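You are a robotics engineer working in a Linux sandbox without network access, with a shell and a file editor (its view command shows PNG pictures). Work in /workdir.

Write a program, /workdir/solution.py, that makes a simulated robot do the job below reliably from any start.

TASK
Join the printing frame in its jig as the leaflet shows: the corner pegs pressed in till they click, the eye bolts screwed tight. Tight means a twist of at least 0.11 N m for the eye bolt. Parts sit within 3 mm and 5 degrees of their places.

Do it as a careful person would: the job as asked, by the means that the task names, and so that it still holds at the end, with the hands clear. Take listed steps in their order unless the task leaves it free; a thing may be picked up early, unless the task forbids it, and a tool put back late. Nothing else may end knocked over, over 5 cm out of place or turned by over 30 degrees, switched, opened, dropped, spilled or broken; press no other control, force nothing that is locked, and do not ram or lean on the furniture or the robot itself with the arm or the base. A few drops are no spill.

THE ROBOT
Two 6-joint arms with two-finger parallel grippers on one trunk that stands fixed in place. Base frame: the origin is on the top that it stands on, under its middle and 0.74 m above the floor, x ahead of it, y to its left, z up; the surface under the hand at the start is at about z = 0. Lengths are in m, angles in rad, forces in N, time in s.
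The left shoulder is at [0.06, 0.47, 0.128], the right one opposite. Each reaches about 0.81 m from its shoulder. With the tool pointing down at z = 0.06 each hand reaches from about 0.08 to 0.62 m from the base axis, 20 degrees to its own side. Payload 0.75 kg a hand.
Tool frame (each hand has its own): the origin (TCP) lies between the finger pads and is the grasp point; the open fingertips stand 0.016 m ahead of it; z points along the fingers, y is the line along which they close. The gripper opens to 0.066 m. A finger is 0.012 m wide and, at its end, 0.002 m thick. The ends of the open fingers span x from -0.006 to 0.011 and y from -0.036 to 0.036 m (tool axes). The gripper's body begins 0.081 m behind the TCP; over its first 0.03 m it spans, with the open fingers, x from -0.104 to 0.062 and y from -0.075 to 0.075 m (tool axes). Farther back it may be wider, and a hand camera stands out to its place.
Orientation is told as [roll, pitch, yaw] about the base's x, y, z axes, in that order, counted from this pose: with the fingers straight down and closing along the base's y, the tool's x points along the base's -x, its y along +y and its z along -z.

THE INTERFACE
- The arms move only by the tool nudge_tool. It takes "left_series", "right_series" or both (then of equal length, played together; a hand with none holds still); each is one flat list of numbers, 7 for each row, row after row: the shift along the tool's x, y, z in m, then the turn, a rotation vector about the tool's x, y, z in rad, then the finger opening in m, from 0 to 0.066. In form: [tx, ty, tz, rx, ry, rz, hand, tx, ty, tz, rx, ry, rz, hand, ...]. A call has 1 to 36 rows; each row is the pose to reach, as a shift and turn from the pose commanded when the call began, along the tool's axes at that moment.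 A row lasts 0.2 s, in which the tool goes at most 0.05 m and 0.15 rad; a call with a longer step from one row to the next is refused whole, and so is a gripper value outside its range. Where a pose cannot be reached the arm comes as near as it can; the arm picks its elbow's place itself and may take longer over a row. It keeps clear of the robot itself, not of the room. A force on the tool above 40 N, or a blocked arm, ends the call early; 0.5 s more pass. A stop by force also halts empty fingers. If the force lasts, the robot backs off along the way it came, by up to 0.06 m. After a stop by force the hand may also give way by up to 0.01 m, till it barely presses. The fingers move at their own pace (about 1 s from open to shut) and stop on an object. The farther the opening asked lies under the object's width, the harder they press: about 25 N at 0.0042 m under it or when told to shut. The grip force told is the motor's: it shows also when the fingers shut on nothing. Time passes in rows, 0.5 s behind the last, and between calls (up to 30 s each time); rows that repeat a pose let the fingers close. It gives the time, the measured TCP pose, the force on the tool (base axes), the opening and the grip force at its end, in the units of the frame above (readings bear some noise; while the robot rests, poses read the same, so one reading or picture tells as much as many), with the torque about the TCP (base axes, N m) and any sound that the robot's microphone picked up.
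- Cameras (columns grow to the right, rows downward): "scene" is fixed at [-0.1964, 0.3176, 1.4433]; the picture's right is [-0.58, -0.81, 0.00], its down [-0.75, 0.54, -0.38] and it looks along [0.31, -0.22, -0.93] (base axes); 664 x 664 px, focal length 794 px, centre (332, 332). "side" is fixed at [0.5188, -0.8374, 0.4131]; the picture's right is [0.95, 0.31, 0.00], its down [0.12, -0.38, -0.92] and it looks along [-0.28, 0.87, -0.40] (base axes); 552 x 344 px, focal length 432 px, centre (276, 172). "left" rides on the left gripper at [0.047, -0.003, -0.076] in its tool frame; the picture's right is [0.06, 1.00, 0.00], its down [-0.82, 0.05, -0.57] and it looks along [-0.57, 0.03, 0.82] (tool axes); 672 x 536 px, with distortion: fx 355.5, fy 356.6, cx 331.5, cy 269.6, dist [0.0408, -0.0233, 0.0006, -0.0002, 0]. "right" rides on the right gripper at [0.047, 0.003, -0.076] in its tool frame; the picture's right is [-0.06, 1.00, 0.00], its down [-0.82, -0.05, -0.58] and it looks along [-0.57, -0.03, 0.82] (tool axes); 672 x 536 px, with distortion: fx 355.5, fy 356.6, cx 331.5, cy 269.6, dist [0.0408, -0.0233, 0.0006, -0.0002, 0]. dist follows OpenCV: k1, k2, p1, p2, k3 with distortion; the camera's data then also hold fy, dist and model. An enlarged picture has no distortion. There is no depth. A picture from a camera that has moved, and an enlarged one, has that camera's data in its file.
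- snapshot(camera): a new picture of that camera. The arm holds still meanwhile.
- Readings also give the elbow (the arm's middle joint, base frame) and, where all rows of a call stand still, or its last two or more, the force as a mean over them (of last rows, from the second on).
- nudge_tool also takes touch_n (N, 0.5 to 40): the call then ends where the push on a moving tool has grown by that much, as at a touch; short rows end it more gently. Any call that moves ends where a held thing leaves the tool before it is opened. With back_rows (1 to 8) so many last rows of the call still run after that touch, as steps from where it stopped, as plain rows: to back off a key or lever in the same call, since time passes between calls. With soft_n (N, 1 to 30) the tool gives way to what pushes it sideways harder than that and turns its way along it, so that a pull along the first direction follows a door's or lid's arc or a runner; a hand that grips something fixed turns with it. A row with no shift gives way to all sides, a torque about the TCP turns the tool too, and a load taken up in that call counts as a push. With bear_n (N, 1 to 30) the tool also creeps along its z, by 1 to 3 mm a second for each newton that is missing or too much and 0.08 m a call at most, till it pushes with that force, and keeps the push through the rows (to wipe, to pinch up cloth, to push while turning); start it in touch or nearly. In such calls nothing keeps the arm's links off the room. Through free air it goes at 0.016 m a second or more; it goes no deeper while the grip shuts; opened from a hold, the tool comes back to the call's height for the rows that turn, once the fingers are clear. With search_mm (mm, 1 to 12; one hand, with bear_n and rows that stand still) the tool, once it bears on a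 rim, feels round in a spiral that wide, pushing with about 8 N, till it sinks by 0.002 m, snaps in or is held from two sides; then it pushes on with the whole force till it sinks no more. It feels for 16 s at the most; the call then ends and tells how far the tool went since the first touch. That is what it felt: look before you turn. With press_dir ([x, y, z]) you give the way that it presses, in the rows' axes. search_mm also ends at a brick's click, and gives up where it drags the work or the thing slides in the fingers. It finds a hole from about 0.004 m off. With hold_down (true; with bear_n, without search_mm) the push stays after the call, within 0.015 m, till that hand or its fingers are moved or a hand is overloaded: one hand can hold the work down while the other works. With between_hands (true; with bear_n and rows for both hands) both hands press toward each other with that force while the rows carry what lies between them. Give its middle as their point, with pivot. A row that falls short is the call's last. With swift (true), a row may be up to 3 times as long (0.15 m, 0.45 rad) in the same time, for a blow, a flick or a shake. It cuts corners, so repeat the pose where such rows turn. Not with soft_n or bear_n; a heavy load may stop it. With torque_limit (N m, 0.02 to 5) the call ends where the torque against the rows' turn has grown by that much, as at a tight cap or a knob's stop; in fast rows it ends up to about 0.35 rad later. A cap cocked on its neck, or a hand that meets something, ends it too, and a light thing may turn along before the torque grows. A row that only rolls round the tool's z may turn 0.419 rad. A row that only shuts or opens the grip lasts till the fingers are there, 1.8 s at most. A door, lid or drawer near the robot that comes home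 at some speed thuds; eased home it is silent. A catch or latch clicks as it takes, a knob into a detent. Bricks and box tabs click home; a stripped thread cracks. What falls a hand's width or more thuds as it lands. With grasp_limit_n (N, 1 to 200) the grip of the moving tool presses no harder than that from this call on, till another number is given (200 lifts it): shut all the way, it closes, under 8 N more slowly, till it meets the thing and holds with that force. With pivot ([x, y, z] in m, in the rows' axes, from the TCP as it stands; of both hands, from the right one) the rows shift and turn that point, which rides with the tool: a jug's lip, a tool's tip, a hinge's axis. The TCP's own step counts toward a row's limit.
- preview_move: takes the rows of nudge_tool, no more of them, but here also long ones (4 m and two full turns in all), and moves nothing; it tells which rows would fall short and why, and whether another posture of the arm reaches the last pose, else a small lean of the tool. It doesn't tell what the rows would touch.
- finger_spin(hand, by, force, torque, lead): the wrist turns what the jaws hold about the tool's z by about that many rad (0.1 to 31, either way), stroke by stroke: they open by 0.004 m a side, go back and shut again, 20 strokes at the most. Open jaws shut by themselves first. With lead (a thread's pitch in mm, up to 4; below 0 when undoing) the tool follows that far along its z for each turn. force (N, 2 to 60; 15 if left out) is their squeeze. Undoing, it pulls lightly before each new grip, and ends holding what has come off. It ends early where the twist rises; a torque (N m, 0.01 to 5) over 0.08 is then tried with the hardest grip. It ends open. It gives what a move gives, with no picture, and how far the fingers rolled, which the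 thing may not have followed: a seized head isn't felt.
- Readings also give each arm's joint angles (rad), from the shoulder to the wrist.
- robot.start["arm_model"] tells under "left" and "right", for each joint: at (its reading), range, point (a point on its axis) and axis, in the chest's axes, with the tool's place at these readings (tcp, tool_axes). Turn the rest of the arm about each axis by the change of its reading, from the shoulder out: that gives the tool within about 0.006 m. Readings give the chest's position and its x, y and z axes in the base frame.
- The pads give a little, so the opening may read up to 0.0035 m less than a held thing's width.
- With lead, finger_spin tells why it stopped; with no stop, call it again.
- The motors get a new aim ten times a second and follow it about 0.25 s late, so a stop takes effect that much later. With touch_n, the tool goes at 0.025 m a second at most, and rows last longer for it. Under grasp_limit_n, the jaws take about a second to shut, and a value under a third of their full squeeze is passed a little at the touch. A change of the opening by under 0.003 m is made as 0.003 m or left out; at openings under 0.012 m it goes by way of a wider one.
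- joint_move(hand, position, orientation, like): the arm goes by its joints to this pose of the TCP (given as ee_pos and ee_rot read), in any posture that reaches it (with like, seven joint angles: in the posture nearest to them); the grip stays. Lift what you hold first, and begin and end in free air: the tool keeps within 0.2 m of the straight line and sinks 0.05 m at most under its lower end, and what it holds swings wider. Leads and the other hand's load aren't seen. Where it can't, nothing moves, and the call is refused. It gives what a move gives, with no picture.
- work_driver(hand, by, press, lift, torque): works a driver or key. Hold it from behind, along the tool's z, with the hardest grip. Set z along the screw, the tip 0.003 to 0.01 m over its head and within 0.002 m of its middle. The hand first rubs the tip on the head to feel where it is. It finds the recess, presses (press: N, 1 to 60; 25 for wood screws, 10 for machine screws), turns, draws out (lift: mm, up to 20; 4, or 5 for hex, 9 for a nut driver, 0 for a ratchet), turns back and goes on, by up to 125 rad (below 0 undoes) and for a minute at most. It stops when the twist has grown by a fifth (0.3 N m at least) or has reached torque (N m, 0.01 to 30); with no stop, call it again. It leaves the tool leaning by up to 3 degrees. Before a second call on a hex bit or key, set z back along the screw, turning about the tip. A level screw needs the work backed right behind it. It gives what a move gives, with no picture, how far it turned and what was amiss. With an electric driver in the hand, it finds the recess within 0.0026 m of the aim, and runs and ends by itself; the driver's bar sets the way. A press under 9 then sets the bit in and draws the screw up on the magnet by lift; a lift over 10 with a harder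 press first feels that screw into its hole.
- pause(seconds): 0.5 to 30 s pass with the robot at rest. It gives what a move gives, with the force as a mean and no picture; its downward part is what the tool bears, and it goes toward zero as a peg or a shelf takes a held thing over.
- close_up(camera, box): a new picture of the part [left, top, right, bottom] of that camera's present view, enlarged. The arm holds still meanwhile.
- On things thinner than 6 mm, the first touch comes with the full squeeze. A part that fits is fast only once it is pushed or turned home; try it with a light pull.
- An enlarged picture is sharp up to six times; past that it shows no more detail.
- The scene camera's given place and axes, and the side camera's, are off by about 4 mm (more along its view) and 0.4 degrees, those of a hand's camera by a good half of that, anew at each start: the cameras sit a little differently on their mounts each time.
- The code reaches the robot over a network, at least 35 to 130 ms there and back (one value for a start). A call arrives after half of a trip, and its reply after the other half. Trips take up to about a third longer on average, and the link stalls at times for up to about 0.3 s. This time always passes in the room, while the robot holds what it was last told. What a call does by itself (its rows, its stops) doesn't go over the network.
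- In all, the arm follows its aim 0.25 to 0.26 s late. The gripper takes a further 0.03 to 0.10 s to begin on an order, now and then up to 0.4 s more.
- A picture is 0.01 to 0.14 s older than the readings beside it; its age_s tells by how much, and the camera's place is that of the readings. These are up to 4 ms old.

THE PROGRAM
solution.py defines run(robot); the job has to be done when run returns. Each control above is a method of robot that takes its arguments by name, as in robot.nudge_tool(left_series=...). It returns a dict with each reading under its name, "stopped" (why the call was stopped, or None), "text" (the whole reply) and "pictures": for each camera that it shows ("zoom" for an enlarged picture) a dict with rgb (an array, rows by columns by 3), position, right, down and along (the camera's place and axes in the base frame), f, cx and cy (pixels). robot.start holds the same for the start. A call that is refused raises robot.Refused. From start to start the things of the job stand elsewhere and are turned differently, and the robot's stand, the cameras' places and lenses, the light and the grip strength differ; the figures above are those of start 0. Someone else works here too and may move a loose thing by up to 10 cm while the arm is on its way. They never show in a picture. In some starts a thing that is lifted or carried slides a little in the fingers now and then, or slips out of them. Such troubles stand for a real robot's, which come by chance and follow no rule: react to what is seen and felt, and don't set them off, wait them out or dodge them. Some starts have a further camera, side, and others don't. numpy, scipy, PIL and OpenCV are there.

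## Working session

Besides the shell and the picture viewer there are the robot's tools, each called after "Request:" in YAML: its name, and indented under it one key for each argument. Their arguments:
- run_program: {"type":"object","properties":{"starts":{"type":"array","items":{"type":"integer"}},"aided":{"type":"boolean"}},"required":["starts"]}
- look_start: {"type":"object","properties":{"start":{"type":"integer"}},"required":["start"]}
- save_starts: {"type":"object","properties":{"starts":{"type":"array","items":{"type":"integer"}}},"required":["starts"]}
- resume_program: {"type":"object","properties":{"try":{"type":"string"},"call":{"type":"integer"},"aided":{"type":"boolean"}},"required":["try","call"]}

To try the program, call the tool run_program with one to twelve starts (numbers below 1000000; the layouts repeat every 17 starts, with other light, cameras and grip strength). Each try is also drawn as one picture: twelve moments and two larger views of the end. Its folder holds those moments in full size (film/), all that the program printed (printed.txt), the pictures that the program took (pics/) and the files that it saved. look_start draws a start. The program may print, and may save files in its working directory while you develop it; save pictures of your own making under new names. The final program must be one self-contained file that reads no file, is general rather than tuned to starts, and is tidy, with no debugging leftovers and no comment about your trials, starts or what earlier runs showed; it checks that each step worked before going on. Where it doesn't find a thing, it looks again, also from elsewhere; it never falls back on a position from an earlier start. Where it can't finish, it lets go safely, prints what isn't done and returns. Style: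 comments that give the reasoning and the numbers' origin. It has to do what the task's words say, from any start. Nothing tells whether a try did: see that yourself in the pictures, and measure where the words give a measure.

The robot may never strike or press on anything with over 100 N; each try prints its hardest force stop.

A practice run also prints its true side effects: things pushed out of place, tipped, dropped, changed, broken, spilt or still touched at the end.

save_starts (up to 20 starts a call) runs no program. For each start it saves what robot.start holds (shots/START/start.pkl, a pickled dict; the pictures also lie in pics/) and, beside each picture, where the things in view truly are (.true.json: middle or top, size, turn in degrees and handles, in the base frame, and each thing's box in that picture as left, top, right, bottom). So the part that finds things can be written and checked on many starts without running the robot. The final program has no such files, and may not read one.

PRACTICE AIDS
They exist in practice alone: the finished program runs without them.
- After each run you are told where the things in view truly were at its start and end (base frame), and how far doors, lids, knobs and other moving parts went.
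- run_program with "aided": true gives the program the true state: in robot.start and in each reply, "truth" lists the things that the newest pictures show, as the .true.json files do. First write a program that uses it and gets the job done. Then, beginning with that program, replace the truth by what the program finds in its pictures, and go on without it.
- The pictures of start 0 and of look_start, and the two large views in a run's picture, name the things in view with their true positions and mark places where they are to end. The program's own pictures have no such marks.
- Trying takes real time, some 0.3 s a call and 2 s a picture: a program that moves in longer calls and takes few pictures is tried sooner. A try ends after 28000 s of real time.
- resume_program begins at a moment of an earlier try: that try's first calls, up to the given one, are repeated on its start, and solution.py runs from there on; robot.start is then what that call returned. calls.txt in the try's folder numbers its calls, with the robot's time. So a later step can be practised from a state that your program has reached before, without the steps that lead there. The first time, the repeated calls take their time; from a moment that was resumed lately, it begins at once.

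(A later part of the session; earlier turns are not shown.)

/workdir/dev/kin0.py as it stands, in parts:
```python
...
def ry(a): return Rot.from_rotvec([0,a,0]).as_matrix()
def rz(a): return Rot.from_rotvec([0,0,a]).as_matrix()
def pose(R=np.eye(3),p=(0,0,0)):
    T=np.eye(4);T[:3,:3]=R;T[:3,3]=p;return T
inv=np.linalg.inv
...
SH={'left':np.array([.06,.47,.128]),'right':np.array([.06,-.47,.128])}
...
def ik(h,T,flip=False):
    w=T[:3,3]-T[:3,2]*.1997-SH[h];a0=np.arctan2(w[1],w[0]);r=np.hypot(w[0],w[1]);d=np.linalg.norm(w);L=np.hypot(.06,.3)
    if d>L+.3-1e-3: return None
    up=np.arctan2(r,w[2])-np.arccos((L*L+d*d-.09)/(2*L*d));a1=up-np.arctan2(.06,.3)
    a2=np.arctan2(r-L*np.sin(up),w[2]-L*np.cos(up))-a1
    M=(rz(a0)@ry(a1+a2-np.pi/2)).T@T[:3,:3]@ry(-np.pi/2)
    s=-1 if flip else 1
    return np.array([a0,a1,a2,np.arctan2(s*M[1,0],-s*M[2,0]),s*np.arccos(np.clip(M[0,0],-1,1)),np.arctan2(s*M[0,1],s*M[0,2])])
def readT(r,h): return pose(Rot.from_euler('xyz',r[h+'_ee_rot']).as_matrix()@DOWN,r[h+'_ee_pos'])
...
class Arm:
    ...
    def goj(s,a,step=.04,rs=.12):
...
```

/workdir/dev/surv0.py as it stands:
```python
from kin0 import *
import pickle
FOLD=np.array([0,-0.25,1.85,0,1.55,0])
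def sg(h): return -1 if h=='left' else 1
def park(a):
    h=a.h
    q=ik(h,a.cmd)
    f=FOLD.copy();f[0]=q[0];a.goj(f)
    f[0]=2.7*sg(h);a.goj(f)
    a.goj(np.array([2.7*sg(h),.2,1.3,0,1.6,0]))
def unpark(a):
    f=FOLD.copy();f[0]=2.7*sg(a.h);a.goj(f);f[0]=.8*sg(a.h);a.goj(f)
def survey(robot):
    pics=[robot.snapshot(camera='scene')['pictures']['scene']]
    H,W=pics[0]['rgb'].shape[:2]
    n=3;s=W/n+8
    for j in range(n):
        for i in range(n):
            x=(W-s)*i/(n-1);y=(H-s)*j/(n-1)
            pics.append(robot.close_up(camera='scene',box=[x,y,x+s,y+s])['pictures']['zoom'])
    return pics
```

```bash
cd /workdir; rm -rf runs/00[2-7]*/pics runs/00[2-7]*/film
cat > /tmp/o.py <<'E'
import pickle,numpy as np,cv2
rows=[]
for s,h in [(4,'right'),(6,'left')]:
    pics,fing,views,truth=pickle.load(open(f'data/s{s}.pkl','rb'))
    for r,c,cmd in fing[h]:
        print(s,h,r[h+'_width'],c['f'],c['cx'],c['cy'],c['dist'])
        im=c['rgb'][160:280,170:500]
        im=(255*(im/255.)**.55).astype('u1')
        rows.append(cv2.resize(im,None,fx=3,fy=3,interpolation=cv2.INTER_CUBIC))
cv2.imwrite('/tmp/a.png',np.hstack([np.vstack(rows[:3]),np.vstack(rows[3:])])[...,::-1])
import sys; sys.path.insert(0,'dev')
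from kin0 import *
for s in range(0,17,4):
    d=pickle.load(open(f'shots/{s}/start.pkl','rb'))
    for h in SH:
        c=d['pictures'][h];M=inv(readT(d,h))@pose(np.array([c['right'],c['down'],c['along']]).T,c['position']);print(h,M[:3].round(4).tolist())
E
python3 /tmp/o.py
```

```text
4 right 0.0117 355.5 331.5 269.6 [ 0.0408 -0.0233  0.0006 -0.0002  0.    ]
4 right 0.0298 355.5 331.5 269.6 [ 0.0408 -0.0233  0.0006 -0.0002  0.    ]
4 right 0.0658 355.5 331.5 269.6 [ 0.0408 -0.0233  0.0006 -0.0002  0.    ]
6 left 0.0125 355.5 331.5 269.6 [ 0.0408 -0.0233  0.0006 -0.0002  0.    ]
6 left 0.0296 355.5 331.5 269.6 [ 0.0408 -0.0233  0.0006 -0.0002  0.    ]
6 left 0.0655 355.5 331.5 269.6 [ 0.0408 -0.0233  0.0006 -0.0002  0.    ]
left [[0.0602, -0.8161, -0.5747, 0.0471], [0.9982, 0.0494, 0.0346, -0.0032], [0.0001, -0.5757, 0.8176, -0.0759]]
right [[-0.0602, -0.8151, -0.5761, 0.0472], [0.9982, -0.05, -0.0335, 0.0021], [-0.0014, -0.5771, 0.8167, -0.0753]]
left [[0.0592, -0.8164, -0.5746, 0.0468], [0.9982, 0.0484, 0.0342, -0.0025], [-0.0001, -0.5756, 0.8177, -0.0762]]
right [[-0.0599, -0.8159, -0.5752, 0.0469], [0.9982, -0.0493, -0.034, 0.0034], [-0.0006, -0.5761, 0.8174, -0.0754]]
left [[0.0583, -0.8174, -0.5732, 0.0478], [0.9983, 0.0485, 0.0326, -0.0024], [0.0011, -0.5741, 0.8187, -0.0766]]
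right [[-0.0619, -0.8175, -0.5726, 0.0477], [0.998, -0.0504, -0.0359, 0.0039], [0.0005, -0.5737, 0.8191, -0.0752]]
left [[0.06, -0.8171, -0.5733, 0.0479], [0.9982, 0.0485, 0.0353, -0.0028], [-0.001, -0.5745, 0.8186, -0.0763]]
right [[-0.0605, -0.8174, -0.5729, 0.048], [0.9981, -0.0502, -0.034, 0.0031], [-0.001, -0.574, 0.8188, -0.0752]]
left [[0.0613, -0.8181, -0.5718, 0.0469], [0.9981, 0.0509, 0.0344, -0.0026], [0.0009, -0.5728, 0.8197, -0.0762]]
right [[-0.0597, -0.8172, -0.5733, 0.0469], [0.9982, -0.0489, -0.0342, 0.0032], [-0.0001, -0.5744, 0.8186, -0.0753]]
```

View /tmp/a.png

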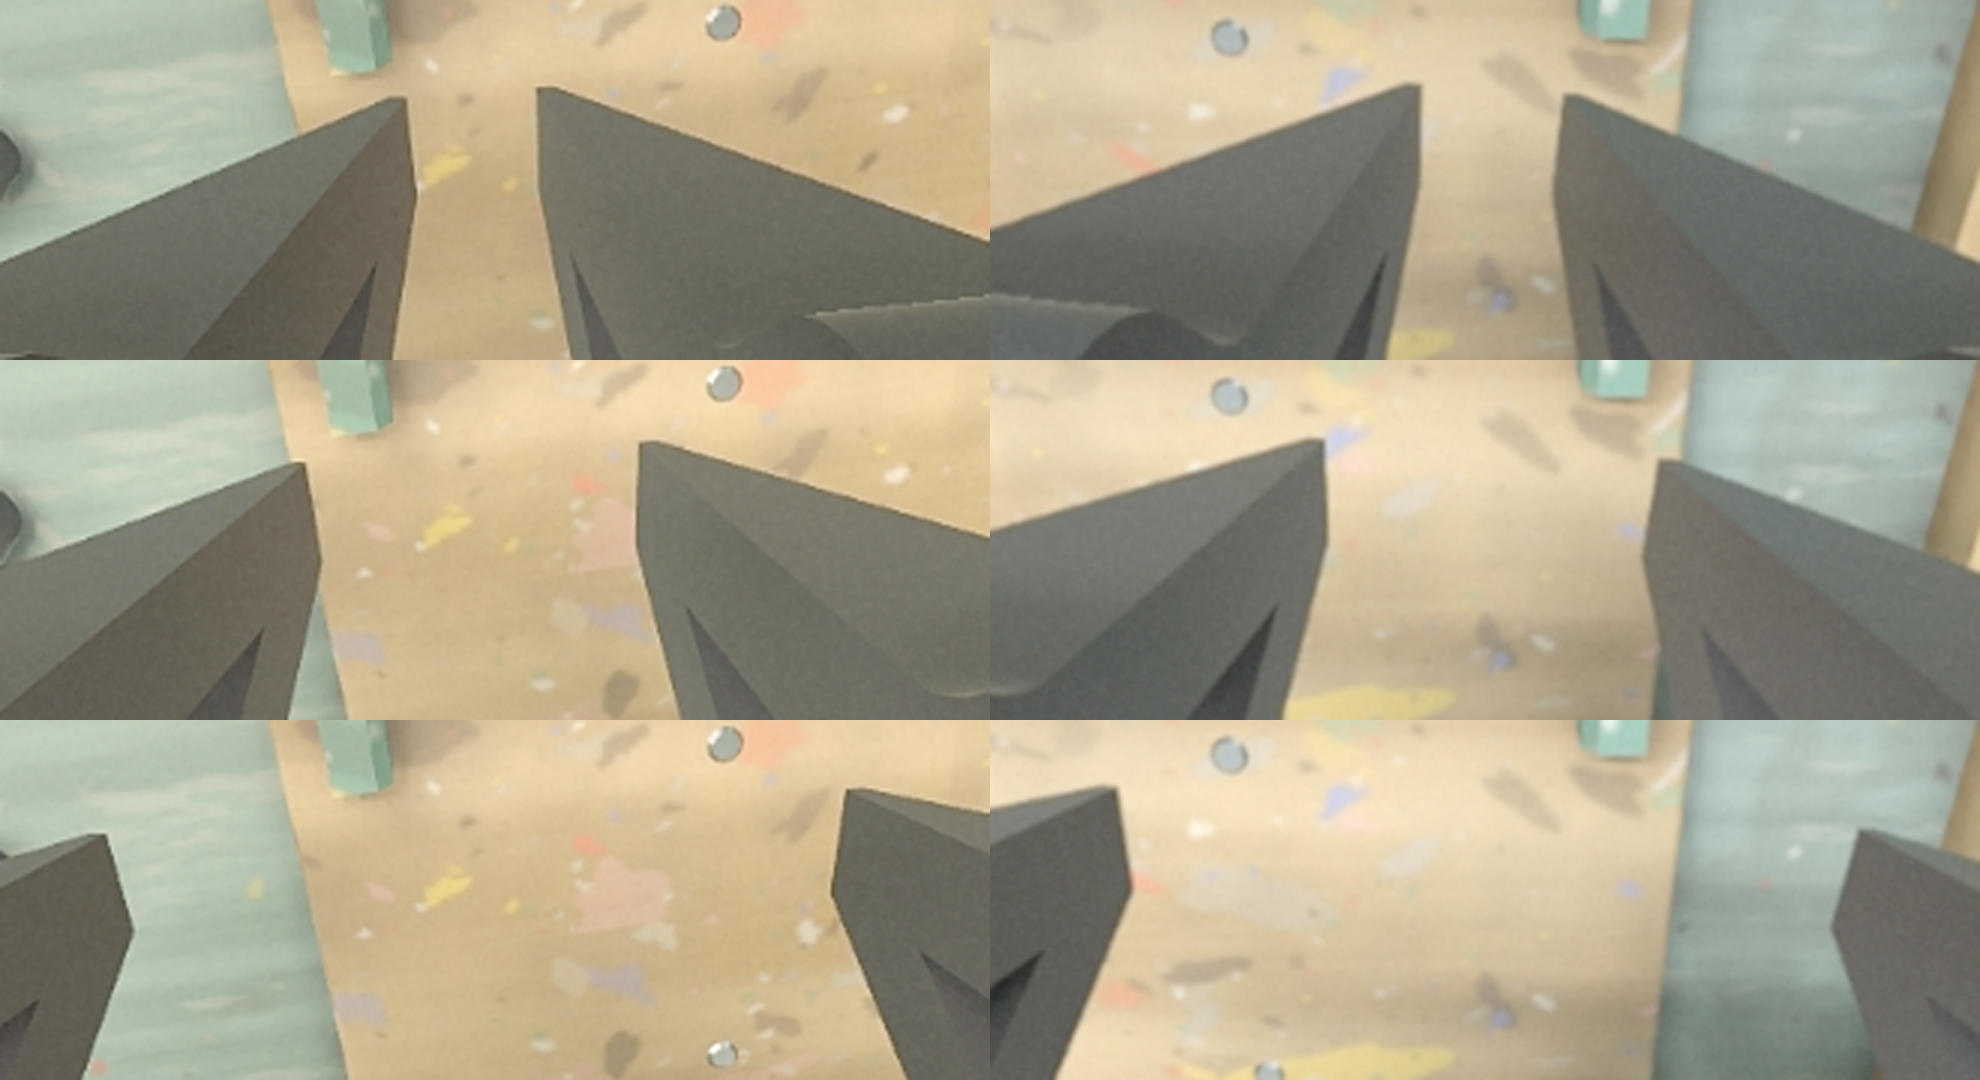

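```bash
cd /workdir; mkdir -p dev/parts; cat > dev/parts/a_head.py <<'E'
"""Join the printing frame in its jig."""
import cv2
import numpy as np
from scipy import ndimage
from scipy.optimize import least_squares
from scipy.spatial.transform import Rotation

E
cat > dev/parts/b_geom.py <<'E'

# ---------------------------------------------------------------- poses and kinematics

X, Y, Z = np.eye(3)
DOWN = np.diag([-1.0, 1.0, -1.0])  # the tool's axes at roll = pitch = yaw = 0
inv, norm, rad = np.linalg.inv, np.linalg.norm, np.radians


def unit(v):
    return v / np.maximum(norm(v, axis=-1, keepdims=True), 1e-12)


def wrap(angle, period=2 * np.pi):
    return (angle + period / 2) % period - period / 2


def turn(vector):
    return cv2.Rodrigues(np.asarray(vector, float))[0]


def rotvec(R):
    return Rotation.from_matrix(R[:3, :3]).as_rotvec()


def pose(R=np.eye(3), p=(0, 0, 0)):
    T = np.eye(4)
    T[:3, :3], T[:3, 3] = R, p
    return T


def shift(p):
    return pose(p=p)


def flat(x, y, z, yaw):
    return pose(turn(Z * yaw), (x, y, z))


def heading(v):
    return np.arctan2(v[1], v[0])


def between(a, b):
    return np.arctan2(norm(np.cross(a, b)), np.dot(a, b))


def swing(a, b):
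    """The shortest turn that takes direction a to direction b."""
    return turn(unit(np.cross(a, b)) * between(a, b))


def carry(T, points):
    return np.asarray(points) @ T[:3, :3].T + T[:3, 3]


def nudged(T, step):
    """T shifted by step[:3] and turned about its own origin by step[3:], in the outer axes."""
    return pose(turn(step[3:]) @ T[:3, :3], T[:3, 3] + step[:3])


def gap(A, B):
    """The step for which nudged(A, step) is B."""
    return np.r_[B[:3, 3] - A[:3, 3], rotvec(B[:3, :3] @ A[:3, :3].T)]


class Chain:
    """One arm's kinematics: waist, shoulder, elbow, then a roll-pitch-roll wrist.

    Lengths and ranges come from robot.start["arm_model"]. Its third joint is a dummy, and the
    left arm counts its three rolling joints the other way round; here both arms count alike.
    """
    REAL = [0, 1, 3, 4, 5, 6]

    def __init__(self, model, chest):
        points = np.array(model["point"])[self.REAL] + chest
        mirror = np.sign(model["axis"][0][2])
        self.sign = np.array([mirror, 1, 1, mirror, 1, mirror])
        q = self.joints(model["at"])
        self.low, self.high = np.array(model["range"])[self.REAL].T
        self.shoulder = points[1]
        self.upper = (turn(Z * q[0]) @ turn(Y * q[1])).T @ (points[2] - points[1]) * (1, 0, 1)
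        self.fore = norm(points[4] - points[2])
        self.hand = norm(np.add(model["tcp"], chest) - points[4])

    def joints(self, reading):
        return np.array(reading)[self.REAL] * self.sign

    def frames(self, q):
        """The tool's pose, a point on each joint's axis, and the axes."""
        waist = turn(Z * q[0])
        elbow = self.shoulder + waist @ turn(Y * q[1]) @ self.upper
        fore = waist @ turn(Y * (q[1] + q[2] - np.pi / 2)) @ turn(X * q[3])
        wrist = elbow + fore[:, 0] * self.fore
        R = fore @ turn(Y * q[4]) @ turn(X * q[5]) @ turn(Y * np.pi / 2)
        points = np.array([self.shoulder, self.shoulder, elbow, wrist, wrist, wrist])
        axes = np.array([Z, waist[:, 1], waist[:, 1], fore[:, 0], fore[:, 1], R[:, 2]])
        return pose(R, wrist + R[:, 2] * self.hand), points, axes

    def tool(self, q):
        return self.frames(q)[0]

    def solve(self, T, near=None):
        """Joint angles for the tool pose T (elbow up), or None if it is too far away.

        With near, the wrist's angles are those next to it, even beyond a joint's range.
        """
        wrist = T[:3, 3] - T[:3, 2] * self.hand - self.shoulder
        out, far, upper = np.hypot(*wrist[:2]), norm(wrist), norm(self.upper)
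        cosine = (upper ** 2 + far ** 2 - self.fore ** 2) / (2 * upper * far)
        if abs(cosine) > 1:
            return None
        lean = np.arctan2(out, wrist[2]) - np.arccos(cosine)
        shoulder = lean - np.arctan2(self.upper[0], self.upper[2])
        pitch = np.arctan2(out - upper * np.sin(lean), wrist[2] - upper * np.cos(lean))
        fore = turn(Z * heading(wrist)) @ turn(Y * (pitch - np.pi / 2))
        M = fore.T @ T[:3, :3] @ turn(-Y * np.pi / 2)
        q = np.array([heading(wrist), shoulder, pitch - shoulder, np.arctan2(M[1, 0], -M[2, 0]),
                      np.arccos(np.clip(M[0, 0], -1, 1)), np.arctan2(M[0, 1], M[0, 2])])
        return q if near is None else near + wrap(q - near)

    def margin(self, q):
        return min((q - self.low).min(), (self.high - q).min())

E
cat > dev/parts/c_vision.py <<'E'

# ---------------------------------------------------------------- pictures

def blur(image, sigma):
    return cv2.GaussianBlur(image, (0, 0), sigma)


def disc(radius):
    return cv2.getStructuringElement(cv2.MORPH_ELLIPSE, (2 * int(radius) + 1,) * 2)


def grow(mask, radius):
    return cv2.dilate(mask.astype(np.uint8), disc(radius)) > 0


def shrink(mask, radius):
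    return cv2.erode(mask.astype(np.uint8), disc(radius)) > 0


def ground_grid(low, high, cell, z=0.0):
    """Points of a level plane; as a picture, its columns follow x and its rows y."""
    x, y = np.meshgrid(np.arange(low[0], high[0], cell, dtype=np.float32),
                       np.arange(low[1], high[1], cell, dtype=np.float32))
    return np.stack([x, y, np.full_like(x, z)], -1)


class View:
    """A pinhole picture and the pose of its camera. hidden marks pixels that the robot covers."""

    def __init__(self, rgb, focal, centre, T):
        self.rgb, self.focal, self.centre, self.T = rgb, focal, np.asarray(centre, float), T
        self.hidden = np.zeros(rgb.shape[:2], np.uint8)

    @classmethod
    def of(cls, picture):
        # The given centre counts from the picture's corner, arrays from the first pixel's middle.
        f, centre = picture["f"], np.array([picture["cx"], picture["cy"]]) - 0.5
        axes = np.array([picture["right"], picture["down"], picture["along"]]).T
        T = pose(Rotation.from_matrix(axes).as_matrix(), picture["position"])
        view = cls(np.ascontiguousarray(picture["rgb"]), f, centre, T)
        if picture.get("dist") is not None:
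            K = np.array([[f, 0, centre[0]], [0, f, centre[1]], [0, 0, 1]])
            lens = K.copy()
            lens[1, 1] = picture.get("fy", f)
            maps = cv2.initUndistortRectifyMap(lens, np.array(picture["dist"], float), None, K,
                                               view.hidden.shape[::-1], cv2.CV_32FC1)
            view.rgb = cv2.remap(view.rgb, *maps, cv2.INTER_CUBIC, borderMode=cv2.BORDER_REPLICATE)
            view.hidden = cv2.remap(view.hidden, *maps, cv2.INTER_NEAREST, borderValue=1)
        return view

    @property
    def eye(self):
        return self.T[:3, 3]

    def project(self, points):
        local = (np.asarray(points) - self.eye) @ self.T[:3, :3]
        return local[..., :2] / np.maximum(local[..., 2:], 1e-3) * self.focal + self.centre

    def on_plane(self, pixels, z):
        xy = (np.asarray(pixels, float) - self.centre) / self.focal
        rays = xy @ self.T[:3, :2].T + self.T[:3, 2]
        return self.eye + rays * (z - self.eye[2]) / np.minimum(rays[..., 2:], -1e-3)

    def scale(self, point):
        """Pixels to the metre at that point."""
        return self.focal / max((point - self.eye) @ self.T[:3, 2], 0.02)

    def sample(self, pixels):
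        """Colours at a 2-D array of pixel positions, and which of them are really seen."""
        pixels = np.clip(pixels, -9, 9999).astype(np.float32)
        colours = cv2.remap(self.rgb, pixels, None, cv2.INTER_LINEAR,
                            borderMode=cv2.BORDER_REPLICATE)
        hidden = cv2.remap(self.hidden, pixels, None, cv2.INTER_NEAREST, borderValue=1)
        return colours.astype(np.float32), hidden == 0

    def look_at(self, points):
        return self.sample(self.project(points))

    def hide(self, bodies, margin=0):
        """Mark what convex bodies (each given by its corners) cover."""
        for corners in bodies:
            hull = cv2.convexHull(np.clip(self.project(corners), -9e3, 9e3).round().astype(np.int32))
            cv2.fillConvexPoly(self.hidden, hull, 1)
            if margin:
                cv2.polylines(self.hidden, [hull], True, 1, 2 * margin)


def plan_view(eye, low, high, cell):
    """A blank view from the same eye, looking straight down, to paste several pictures into."""
    size = np.ceil(np.subtract(high, low) / cell).astype(int)
    centre = ((eye[0] - low[0]) / cell, (high[1] - eye[1]) / cell)
    view = View(np.zeros((size[1], size[0], 3), np.uint8), eye[2] / cell, centre,
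                pose(np.diag([1.0, -1.0, -1.0]), eye))
    view.hidden[:] = 1
    return view


def paste(plan, view):
    """Both share one eye, so a homography maps one on the other whatever the depth."""
    rows, columns = view.hidden.shape
    corners = np.float32([[0, 0], [columns, 0], [columns, rows], [0, rows]])
    H = cv2.getPerspectiveTransform(corners, np.float32(plan.project(view.on_plane(corners, 0))))
    size = plan.hidden.shape[::-1]
    seen = shrink(cv2.warpPerspective(1 - view.hidden, H, size, flags=cv2.INTER_NEAREST), 2)
    plan.rgb[seen] = cv2.warpPerspective(view.rgb, H, size, flags=cv2.INTER_CUBIC)[seen]
    plan.hidden[seen] = 0


def grain(colours, usable):
    """The fine pattern of a surface, free of exposure, colour cast and soft shadows.

    Band-passed logarithms of brightness and of two colour ratios; tanh keeps a few hard edges
    from outvoting the faint streaks and paint spots.
    """
    r, g, b = np.moveaxis(np.log(colours + 8), -1, 0)
    weight = usable.astype(np.float32)
    channels = np.stack([(r + g + b) / 3, 1.5 * (r - g), (r + g) / 2 - b], -1) * weight[..., None]
    fine, wide = (blur(channels, s) / (blur(weight, s)[..., None] + 1e-3) for s in (1.0, 5.0))
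    return np.tanh((fine - wide) / 0.06) * weight[..., None]


def match_patches(first, second, usable, reach, half=18, stride=18):
    """Where patches of first lie in second: (row, column, shift, sharpness of the peak)."""
    found = []
    share = cv2.blur(usable.astype(np.float32), (2 * half + 1,) * 2)
    edge = half + reach
    for i in range(edge, len(first) - edge, stride):
        for j in range(edge, first.shape[1] - edge, stride):
            if share[i, j] < 0.65 or not usable[i, j]:
                continue
            score = cv2.matchTemplate(second[i - edge:i + edge + 1, j - edge:j + edge + 1],
                                      first[i - half:i + half + 1, j - half:j + half + 1],
                                      cv2.TM_CCORR_NORMED)
            _, best, _, (u, v) = cv2.minMaxLoc(score)
            if best < 0.4 or min(u, v) == 0 or max(u, v) == 2 * reach:
                continue
            s = score[v - 1:v + 2, u - 1:u + 2].astype(float)
            cross = (s[0, 2] + s[2, 0] - s[0, 0] - s[2, 2]) / 4
            bend = np.array([[2 * best - s[1, 0] - s[1, 2], cross],
                             [cross, 2 * best - s[0, 1] - s[2, 1]]])
            if np.linalg.det(bend) > 1e-6:
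                slope = np.array([s[1, 2] - s[1, 0], s[2, 1] - s[0, 1]]) / 2
                offset = np.array([u, v]) - reach + np.clip(np.linalg.solve(bend, slope), -1, 1)
                found.append((i, j, offset, np.linalg.cholesky(bend / (1.1 - best)).T))
    return found

E
cat > dev/build.py <<'E'
import glob,sys
src=''.join(open(f).read() for f in sorted(glob.glob('/workdir/dev/parts/*.py')))
src=src.rstrip('\n')+'\n'
open('/workdir/dev/lib.py','w').write(src)
if len(sys.argv)>1:
    extra=open(sys.argv[1]).read() if sys.argv[1]!='final' else ''
    open('/workdir/solution.py','w').write(src+extra)
E
python3 dev/build.py; cat > dev/t_map.py <<'E'
import sys; sys.path.insert(0,'/workdir/dev')
from lib import *
import pickle,time
def load(s):
    pics,fing,views,truth=pickle.load(open(f'/workdir/data/s{s}.pkl','rb'))
    vs=[View.of(p) for p in pics]
    plan=plan_view(vs[0].eye,(-.15,-.8),(.8,.86),.0006)
    for v in vs[1:]: paste(plan,v)
    return plan,vs,fing,views,truth
if __name__=='__main__':
    t=time.time();plan,*_=load(10);print(time.time()-t)
    cv2.imwrite('/tmp/a.png',cv2.resize(np.rot90(plan.rgb)[...,::-1],None,fx=.66,fy=.66,interpolation=cv2.INTER_AREA))
E
python3 dev/t_map.py
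```

```text
0.546288251876831
```

View /tmp/a.png

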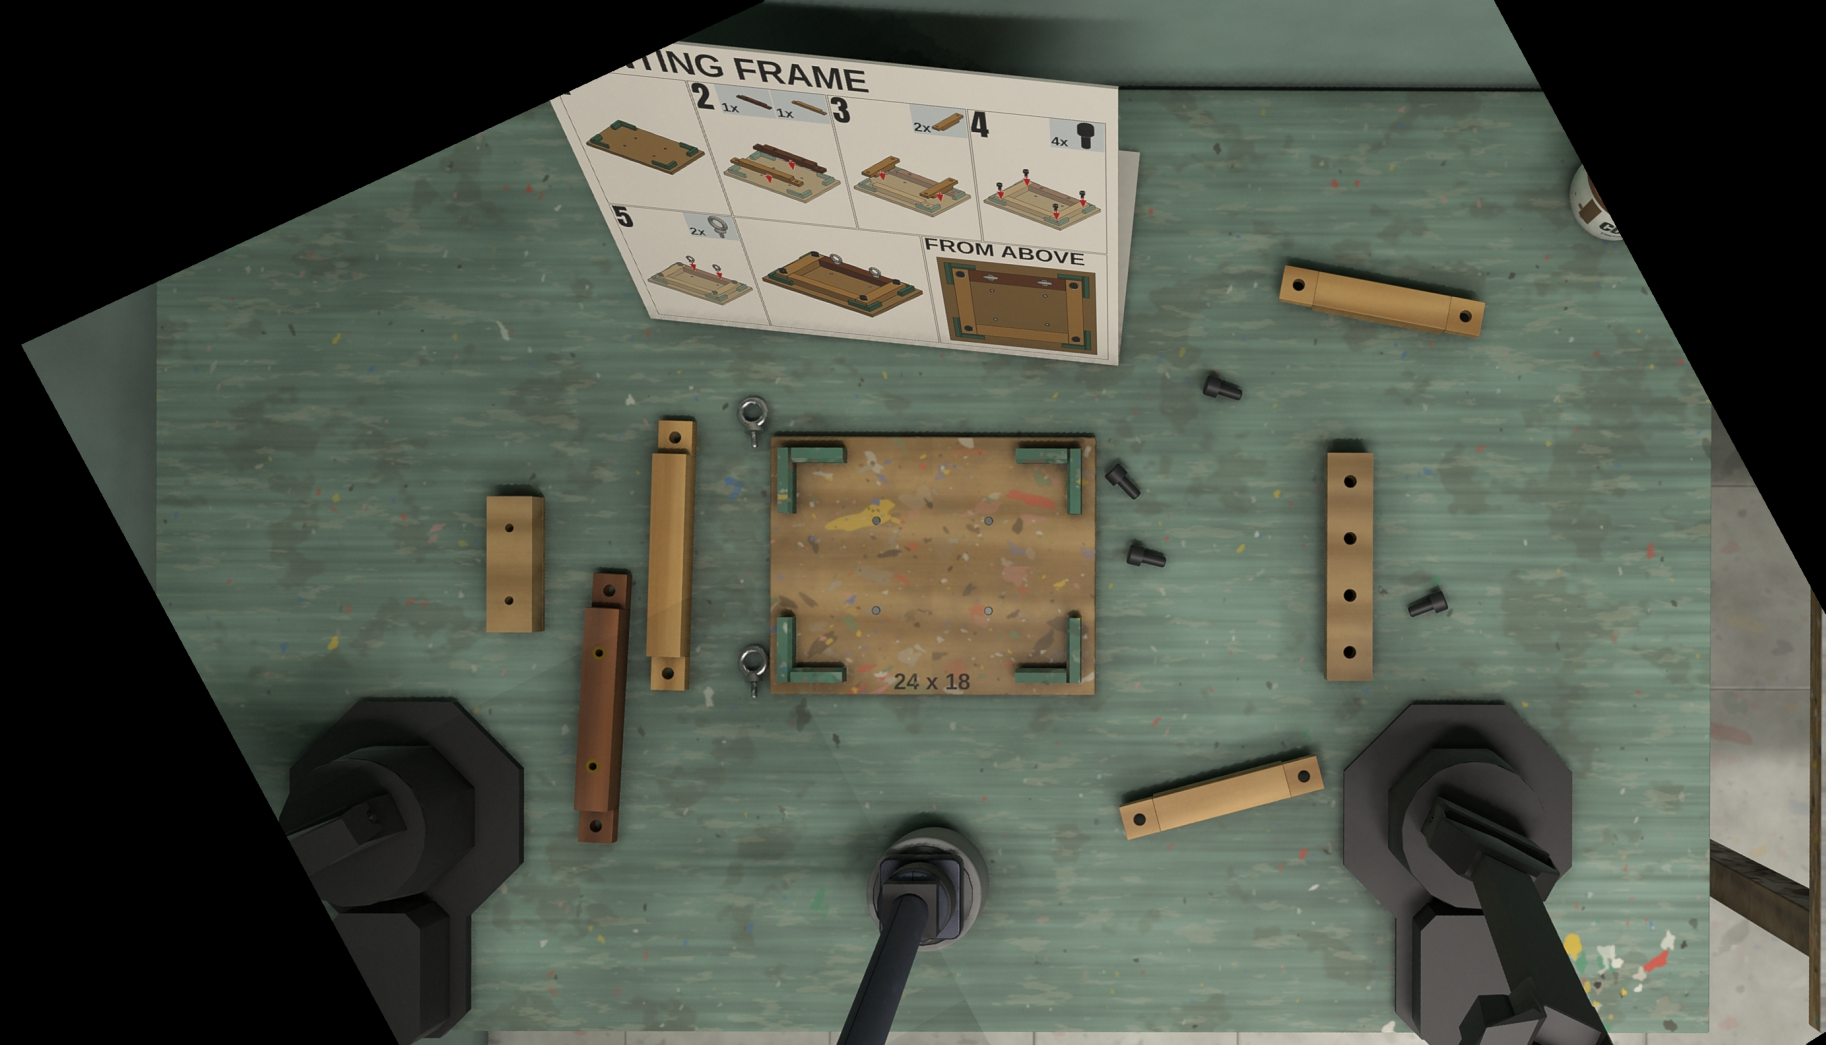

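```bash
cd /workdir; cat > dev/parts/d_shapes.py <<'E'

# ---------------------------------------------------------------- shapes, and fitting them
# Each solid gives its distance field and the edges that an eye may see, as rows of
# [point, direction of the edge, direction out of the solid], all in the thing's own axes.

def circle(count):
    angle = (np.arange(count) + 0.5) * 2 * np.pi / count
    return np.stack([np.cos(angle), np.sin(angle), 0 * angle], 1)


def line_edge(a, b, outward, spacing):
    count = max(2, int(norm(np.subtract(b, a)) / spacing))
    points = a + np.outer((np.arange(count) + 0.5) / count, np.subtract(b, a))
    return np.c_[points, np.tile(np.r_[unit(np.subtract(b, a)), outward], (count, 1))]


def box_corners(low, high):
    return np.array([[x, y, z] for x in (low[0], high[0]) for y in (low[1], high[1])
                     for z in (low[2], high[2])], float)


class Block:
    """Only the edges of its top are used: those at its foot drown in contact shadow."""

    def __init__(self, a, b, sides=(X, -X, Y, -Y)):
        self.middle, self.half = np.add(a, b) / 2, np.abs(np.subtract(b, a)) / 2
        self.corners = box_corners(a, b)
        rows = []
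        for side in sides:
            centre, along = self.middle + (side + Z) * self.half, np.cross(Z, side) * self.half
            rows.append(line_edge(centre - along, centre + along, side, 0.004))
        self.rows = np.vstack(rows)

    def distance(self, points):
        d = np.abs(points - self.middle) - self.half
        return norm(np.maximum(d, 0), axis=-1) + np.minimum(d.max(-1), 0)

    def edges(self, eye):
        return self.rows


class Rod:
    """A cylinder about z whose rims are broken by a small bevel."""

    def __init__(self, radius, low, high, bevel):
        self.radius, self.low, self.high, self.bevel = radius, low, high, bevel
        self.corners = np.vstack([circle(12) * radius + Z * z for z in (low, high)])

    def distance(self, points):
        side = np.hypot(points[..., 0], points[..., 1]) - self.radius
        end = np.maximum(self.low - points[..., 2], points[..., 2] - self.high)
        return np.maximum(np.maximum(side, end), (side + end + self.bevel) * 0.7)

    def edges(self, eye):
        rows, out = [], circle(int(self.radius / 0.00022))
        aside = np.hypot(*eye[:2])
        if aside > 1.5 * self.radius:
            for way in (-1, 1):
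                n = turn(Z * (heading(eye) + way * np.arccos(self.radius / aside)))[:, 0]
                rows.append(line_edge(n * self.radius + Z * (self.low + self.bevel),
                                      n * self.radius + Z * (self.high - self.bevel), n, 0.0013))
        for z, way in ((self.low, -1), (self.high, 1)):
            # A rim is outline where just one of its two faces is turned to the eye.
            n = out[(out @ eye > self.radius) != ((eye[2] - z) * way > 0)]
            rim = n * (self.radius - self.bevel * 0.3) + Z * (z - way * self.bevel * 0.3)
            rows.append(np.c_[rim, np.cross(Z, n), n + Z * way])
        return np.vstack(rows)


class Ring:
    """A torus in the x-z plane."""

    def __init__(self, height, radius, wire):
        self.middle, self.radius, self.wire = Z * height, radius, wire
        self.spokes = circle(48)[:, [0, 2, 1]]
        rim = self.middle + self.spokes[::4] * (radius + wire)
        self.corners = np.vstack([rim + Y * wire, rim - Y * wire])

    def distance(self, points):
        p = points - self.middle
        return np.hypot(np.hypot(p[..., 0], p[..., 2]) - self.radius, p[..., 1]) - self.wire

    def edges(self, eye):
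        core, along = self.middle + self.spokes * self.radius, np.cross(Y, self.spokes)
        n = unit(np.cross(along, eye - core))
        return np.vstack([np.c_[core + way * self.wire * n, along, way * n] for way in (1, -1)])


class Shape:
    """Solids, round holes in their tops as (x, y, z, radius), and whether it is all black."""

    def __init__(self, solids, holes=(), black=False):
        self.solids, self.black = solids, black
        self.holes = np.array(holes, float).reshape(-1, 4)
        self.corners = np.vstack([solid.corners for solid in solids])
        self.middle = (self.corners.min(0) + self.corners.max(0)) / 2
        self.radius = norm(self.corners - self.middle, axis=1).max()

    def distance(self, points):
        return np.min([solid.distance(points) for solid in self.solids], 0)

    def edges(self, eye):
        """Visible edges; a last column is 1 where the inner side is known to be the darker."""
        rows = np.vstack([solid.edges(eye) for solid in self.solids])
        rows = np.c_[rows, np.full(len(rows), float(self.black))]
        n = circle(20)
        rows = np.vstack([rows] + [np.c_[hole[:3] + n * hole[3], np.cross(Z, n), n, np.ones(20)]
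                                   for hole in self.holes])
        steps = np.r_[0, np.geomspace(0.001, 0.04, 14)][:, None, None]
        sight = rows[:, :3] + steps * unit(eye - rows[:, :3])
        return rows[self.distance(sight).min(0) > -0.0002]


def seek_edges(view, points, along, outward, polar, reach):
    """Look for the best colour step across each edge, up to reach pixels to either side.

    Gives the pixel found, the edge's normal in the picture, the step's strength (0 where
    there is none) and whether the edge is in sight at all.
    """
    pixels = view.project(points)
    normal = unit(view.project(points + along * 1e-4) - pixels)[:, ::-1] * (1, -1)
    facing = ((view.project(points + outward * 1e-4) - pixels) * normal).sum(1)
    normal *= np.where(facing < 0, -1, 1)[:, None]
    offsets = np.arange(-np.ceil(reach) - 2, np.ceil(reach) + 2.1, 0.5)
    across = pixels[:, None] + offsets[:, None] * normal[:, None]
    colours, seen = view.sample(across)
    for way in (-1.2, 1.2):  # three scan lines side by side tame the sensor's grain
        colours += view.sample(across + way * (normal[:, ::-1] * (1, -1))[:, None])[0]
    slope = ndimage.gaussian_filter1d(colours, 1.6, axis=1, order=1)
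    level = ndimage.uniform_filter1d(colours.mean(-1), 13, axis=1) + 60
    strength = np.where(polar[:, None] > 0, slope.sum(-1) / np.sqrt(3), norm(slope, axis=-1))
    peak = (strength >= np.roll(strength, 1, 1)) & (strength > np.roll(strength, -1, 1))
    peak &= ndimage.minimum_filter1d(seen, 7, axis=1) & (np.abs(offsets) <= reach)
    merit = np.where(peak, strength / level, 0)
    k = np.clip((np.minimum(merit, 0.2) * np.exp(-(offsets / reach) ** 2)).argmax(1), 1,
                len(offsets) - 2)
    i = np.arange(len(k))
    a, b, c = strength[i, k - 1], strength[i, k], strength[i, k + 1]
    offset = offsets[k] + 0.25 * np.clip((c - a) / np.maximum(2 * b - a - c, 1e-6), -1, 1)
    middle = len(offsets) // 2
    return pixels + offset[:, None] * normal, normal, merit[i, k], seen[:, middle - 3:middle + 4].all(1)


def fit_shape(shape, start, views, slack, reaches=(0.003, 0.002, 0.0012, 0.0008, 0.0008)):
    """Pull a shape's edges onto the pictures' edges, looking less far (reaches, m) each round.

    slack is how far the pose may be from start (one sigma): a 6 x n matrix whose columns are
    steps of the shape's middle as for nudged(), or just its diagonal. Gives the pose, the share
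    of the edges in sight that were met, and the share that is in sight.
    """
    basis = np.diag(slack) if np.ndim(slack) == 1 else np.asarray(slack)
    centred, back = start @ shift(shape.middle), shift(-shape.middle)
    x = np.zeros(basis.shape[1])
    for reach in reaches:
        T = nudged(centred, basis @ x) @ back
        middle, rows, sighted, total = carry(T, shape.middle), [], 0, 0
        for view in views:
            edges = shape.edges(carry(inv(T), view.eye))
            points, scale = carry(T, edges[:, :3]), view.scale(middle)
            found, normal, strength, seen = seek_edges(
                view, points, edges[:, 3:6] @ T[:3, :3].T, edges[:, 6:9] @ T[:3, :3].T,
                edges[:, 9], max(reach * scale, 2.0))
            pixels = view.project(points)
            pull = np.stack([((view.project(points + 1e-5 * axis) - pixels) * normal).sum(1)
                             for axis in np.eye(3)], 1) / 1e-5
            miss = ((found - pixels) * normal).sum(1)
            # An edge is good to half a pixel, and the model to a quarter of a millimetre.
            noise = np.hypot(0.5, 0.00025 * scale)
            block = np.c_[np.c_[pull, np.cross(points - middle, pull)] @ basis, miss] / noise
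            weight = np.clip((strength - 0.008) / 0.02, 0, 1) * seen
            rows.append(np.c_[block, weight])
            sighted, total = sighted + seen.sum(), total + len(seen)
        rows = np.vstack(rows)
        J, miss, weight = rows[:, :-2], rows[:, -2], rows[:, -1]
        step = np.zeros_like(x)
        for width in (max(1.5, reach / 0.0005), max(1.5, reach / 0.001), max(1.2, reach / 0.0015)):
            # Neighbouring edge points share their errors, so four count as one.
            w = 0.25 * weight / (1 + ((miss - J @ step) / width) ** 2) ** 2
            step = np.linalg.solve(J.T @ (J * w[:, None]) + np.eye(len(x)), J.T @ (w * miss) - x)
        x += step
    met = (weight * (np.abs(miss - J @ step) < 1.5)).sum()
    return nudged(centred, basis @ x) @ back, met / max(sighted, 1), sighted / max(total, 1)


# The parts, measured in enlarged pictures. Bars, holders and the jig have their origin under
# their middle and their length along x; pegs and bolts have it at their tip and z to their head.
BOARD, BAR, LAP, WIDTH = 0.012, 0.024, 0.012, 0.030
HOLE = 0.0055


def long_bar(inserts):
    ends = [Block((way * 0.09, -0.015, 0), (way * 0.12, 0.015, LAP), (way * X, Y, -Y))
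            for way in (1, -1)]
    return Shape([Block((-0.09, -0.015, 0), (0.09, 0.015, BAR))] + ends,
                 [(x, 0, LAP, HOLE) for x in (0.105, -0.105)]
                 + [(x, 0, BAR, 0.0035) for x in inserts])


def jig_shape():
    solids = [Block((-0.145, -0.115, 0), (0.145, 0.115, BOARD))]
    return Shape(solids)


SHAPES = {
    "pale bar": long_bar(()),
    "dark bar": long_bar((0.05, -0.05)),
    "short bar": Shape([Block((-0.09, -0.015, LAP), (0.09, 0.015, BAR)),
                        Block((-0.06, -0.015, 0), (0.06, 0.015, BAR), (Y,))],
                       [(x, 0, BAR, HOLE) for x in (0.075, -0.075)]),
    "peg holder": Shape([Block((-0.1, -0.02, 0), (0.1, 0.02, 0.03))],
                        [(x, 0, 0.03, 0.0058) for x in (0.075, -0.075, 0.025, -0.025)]),
    "bolt holder": Shape([Block((-0.06, -0.02, 0), (0.06, 0.02, 0.024))],
                         [(x, 0, 0.024, 0.0038) for x in (0.0325, -0.0325)]),
    "peg": Shape([Rod(0.005, 0, 0.024, 0.001), Rod(0.009, 0.022, 0.034, 0.001)], black=True),
    "bolt": Shape([Rod(0.003, 0, 0.016, 0.0005), Rod(0.008, 0.014, 0.017, 0.0005),
                   Ring(0.032, 0.0128, 0.0032)]),
    "jig": jig_shape(),
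}

E
python3 dev/build.py; cat > dev/tools.py <<'E'
from t_map import *
def truthT(t):
    n=t['name'];y=rad(t['yaw']);c=np.array(t['centre'])
    kind={'pale long bar':'pale bar','dark long bar':'dark bar','short bar':'short bar','corner peg':'peg','eye bolt':'bolt','peg holder':'peg holder','eye bolt holder':'bolt holder'}.get(n)
    if kind is None: return None,None
    if kind in('peg','bolt'):
        R=turn(Z*y)@turn(X*rad(t['tilt']));return kind,pose(R,c)@shift(-SHAPES[kind].middle)
    return kind,flat(c[0],c[1],c[2]-t['size'][2]/2,y+(0 if 'long' in n else np.pi/2))
def overlay(view,shape,T,size=400,pad=1.15,centre=None,radius=None,gamma=.7):
    m=carry(T,shape.middle if centre is None else centre);c=view.project(m);r=(radius or shape.radius)*pad*view.scale(m);k=size/2/r
    M=np.array([[k,0,size/2-k*c[0]],[0,k,size/2-k*c[1]]])
    im=cv2.warpAffine(view.rgb,M,(size,size),flags=cv2.INTER_CUBIC);im=(255*(im/255.)**gamma).astype('u1')
    hid=cv2.warpAffine(view.hidden,M,(size,size),flags=0)>0;im[hid,2]=np.minimum(im[hid,2].astype(int)+40,255)
    e=shape.edges(carry(inv(T),view.eye))
    for u in (view.project(carry(T,e[:,:3]))-c)*k+size/2: cv2.circle(im,(int(u[0]*16),int(u[1]*16)),14,(255,0,0),-1,cv2.LINE_AA,4)
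    return im
def sheet(ims,cols,out='/tmp/a.png'):
    ims=list(ims)
    while len(ims)%cols: ims.append(ims[0]*0)
    cv2.imwrite(out,np.vstack([np.hstack(ims[i:i+cols]) for i in range(0,len(ims),cols)])[...,::-1])
E
cat > /tmp/x.py <<'E'
import sys; sys.path.insert(0,'/workdir/dev')
from surv0 import *
from lib import View
def run(robot):
    A={h:Arm(robot,h) for h in SH}
    for a in A.values(): park(a)
    sc=View.of(robot.start['pictures']['scene']);sd=View.of(robot.start['pictures']['side'])
    out=[]
    def z(cam,v,p,r):
        c=v.project(p)+.5;H,W=v.hidden.shape;r=max(r*v.scale(np.array(p)),W/12)
        try: return robot.close_up(camera=cam,box=[c[0]-r,c[1]-r*H/W,c[0]+r,c[1]+r*H/W])['pictures']['zoom']
        except robot.Refused as e: print(e)
    for t in robot.start['truth']:
        if t['name'] in('corner peg','eye bolt'): out.append((t,z('scene',sc,t['centre'],.03)))
    J=[z('side',sd,[.335+x,-.1+y,.02],.05) for x in(-.09,.09) for y in (-.12,.12)]+[z('scene',sc,[.335+x,-.1+y,.02],.05) for x in(-.09,.09) for y in (-.12,.12)]
    H=[]
    for h,p,yaw,tilt in [('left',[.43,.28,.05],0,0),('left',[.41,.02,.07],0,0),('left',[.26,.01,.06],-1.57,0),('right',[.315,-.325,.04],0,0),('right',[.26,-.2,.06],3.1,0)]:
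        a=A[h]
        if abs(ik(h,a.cmd)[0])>2: unpark(a)
        T=pose(rz(yaw)@DOWN@ry(tilt),p);U=T.copy();U[2,3]=.12
        a.goj(ik(h,U));a.goj(ik(h,T));a.rows([a.cmd]*2);H.append(robot.close_up(camera=h,box=[165,40,501,308])['pictures']['zoom']);a.goj(ik(h,U))
    pickle.dump((out,J,H),open('/workdir/data/close.pkl','wb'))
E
cp /tmp/x.py solution.py
```

```text
(no output)
```

Request:
run_program:
  starts: [4]
  aided: true

```text
start 4: the program ran to its end; ended at 62 s after 51 calls; force stops 0; side effects: none; picture: runs/008_start4/film.png
truly, at the start (base frame, m): pale long bar middle [0.187, 0.095, 0.012], turned -172.0 degrees; dark long bar middle [0.52, 0.189, 0.012], turned -6.0 degrees; short bar middle [0.173, -0.294, 0.012], turned -142.0 degrees; short bar middle [0.449, -0.357, 0.012], turned 1.0 degrees; corner peg middle [0.392, -0.327, 0.008], turned 67.0 degrees; corner peg middle [0.218, -0.477, 0.008], turned 169.0 degrees; corner peg middle [0.27, -0.571, 0.008], turned -106.0 degrees; corner peg middle [0.311, -0.323, 0.008], turned -45.0 degrees; eye bolt middle [0.433, 0.277, 0.007], turned -131.0 degrees; eye bolt middle [0.428, 0.061, 0.011], turned 0.0 degrees; peg holder middle [0.331, -0.504, 0.015], turned -92.0 degrees; eye bolt holder middle [0.335, 0.27, 0.012], turned -90.0 degrees; frame leaflet middle [0.611, -0.183, 0.133], turned -90.0 degrees
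truly, at the end (base frame, m): pale long bar middle [0.187, 0.095, 0.012], turned -172.0 degrees; dark long bar middle [0.52, 0.189, 0.012], turned -6.0 degrees; short bar middle [0.173, -0.294, 0.012], turned -142.0 degrees; short bar middle [0.449, -0.357, 0.012], turned 1.0 degrees; corner peg middle [0.392, -0.327, 0.008], turned 67.0 degrees; corner peg middle [0.218, -0.477, 0.008], turned 169.0 degrees; corner peg middle [0.27, -0.571, 0.008], turned -106.0 degrees; corner peg middle [0.311, -0.323, 0.008], turned -45.0 degrees; eye bolt middle [0.433, 0.277, 0.007], turned -131.0 degrees; eye bolt middle [0.428, 0.061, 0.011], turned 0.0 degrees; eye bolt holder middle [0.335, 0.27, 0.012], turned -90.0 degrees; peg holder middle [0.331, -0.504, 0.015], turned -92.0 degrees; frame leaflet middle [0.611, -0.183, 0.133], turned -90.0 degrees
```

```bash
cd /workdir/dev; python3 -c "
from tools import *
out,J,H=pickle.load(open('../data/close.pkl','rb'))
ims=[cv2.resize(p['rgb'],(640,480)) for p in J[:4]+H if p]
sheet(ims,3)"
```

```text
(no output)
```

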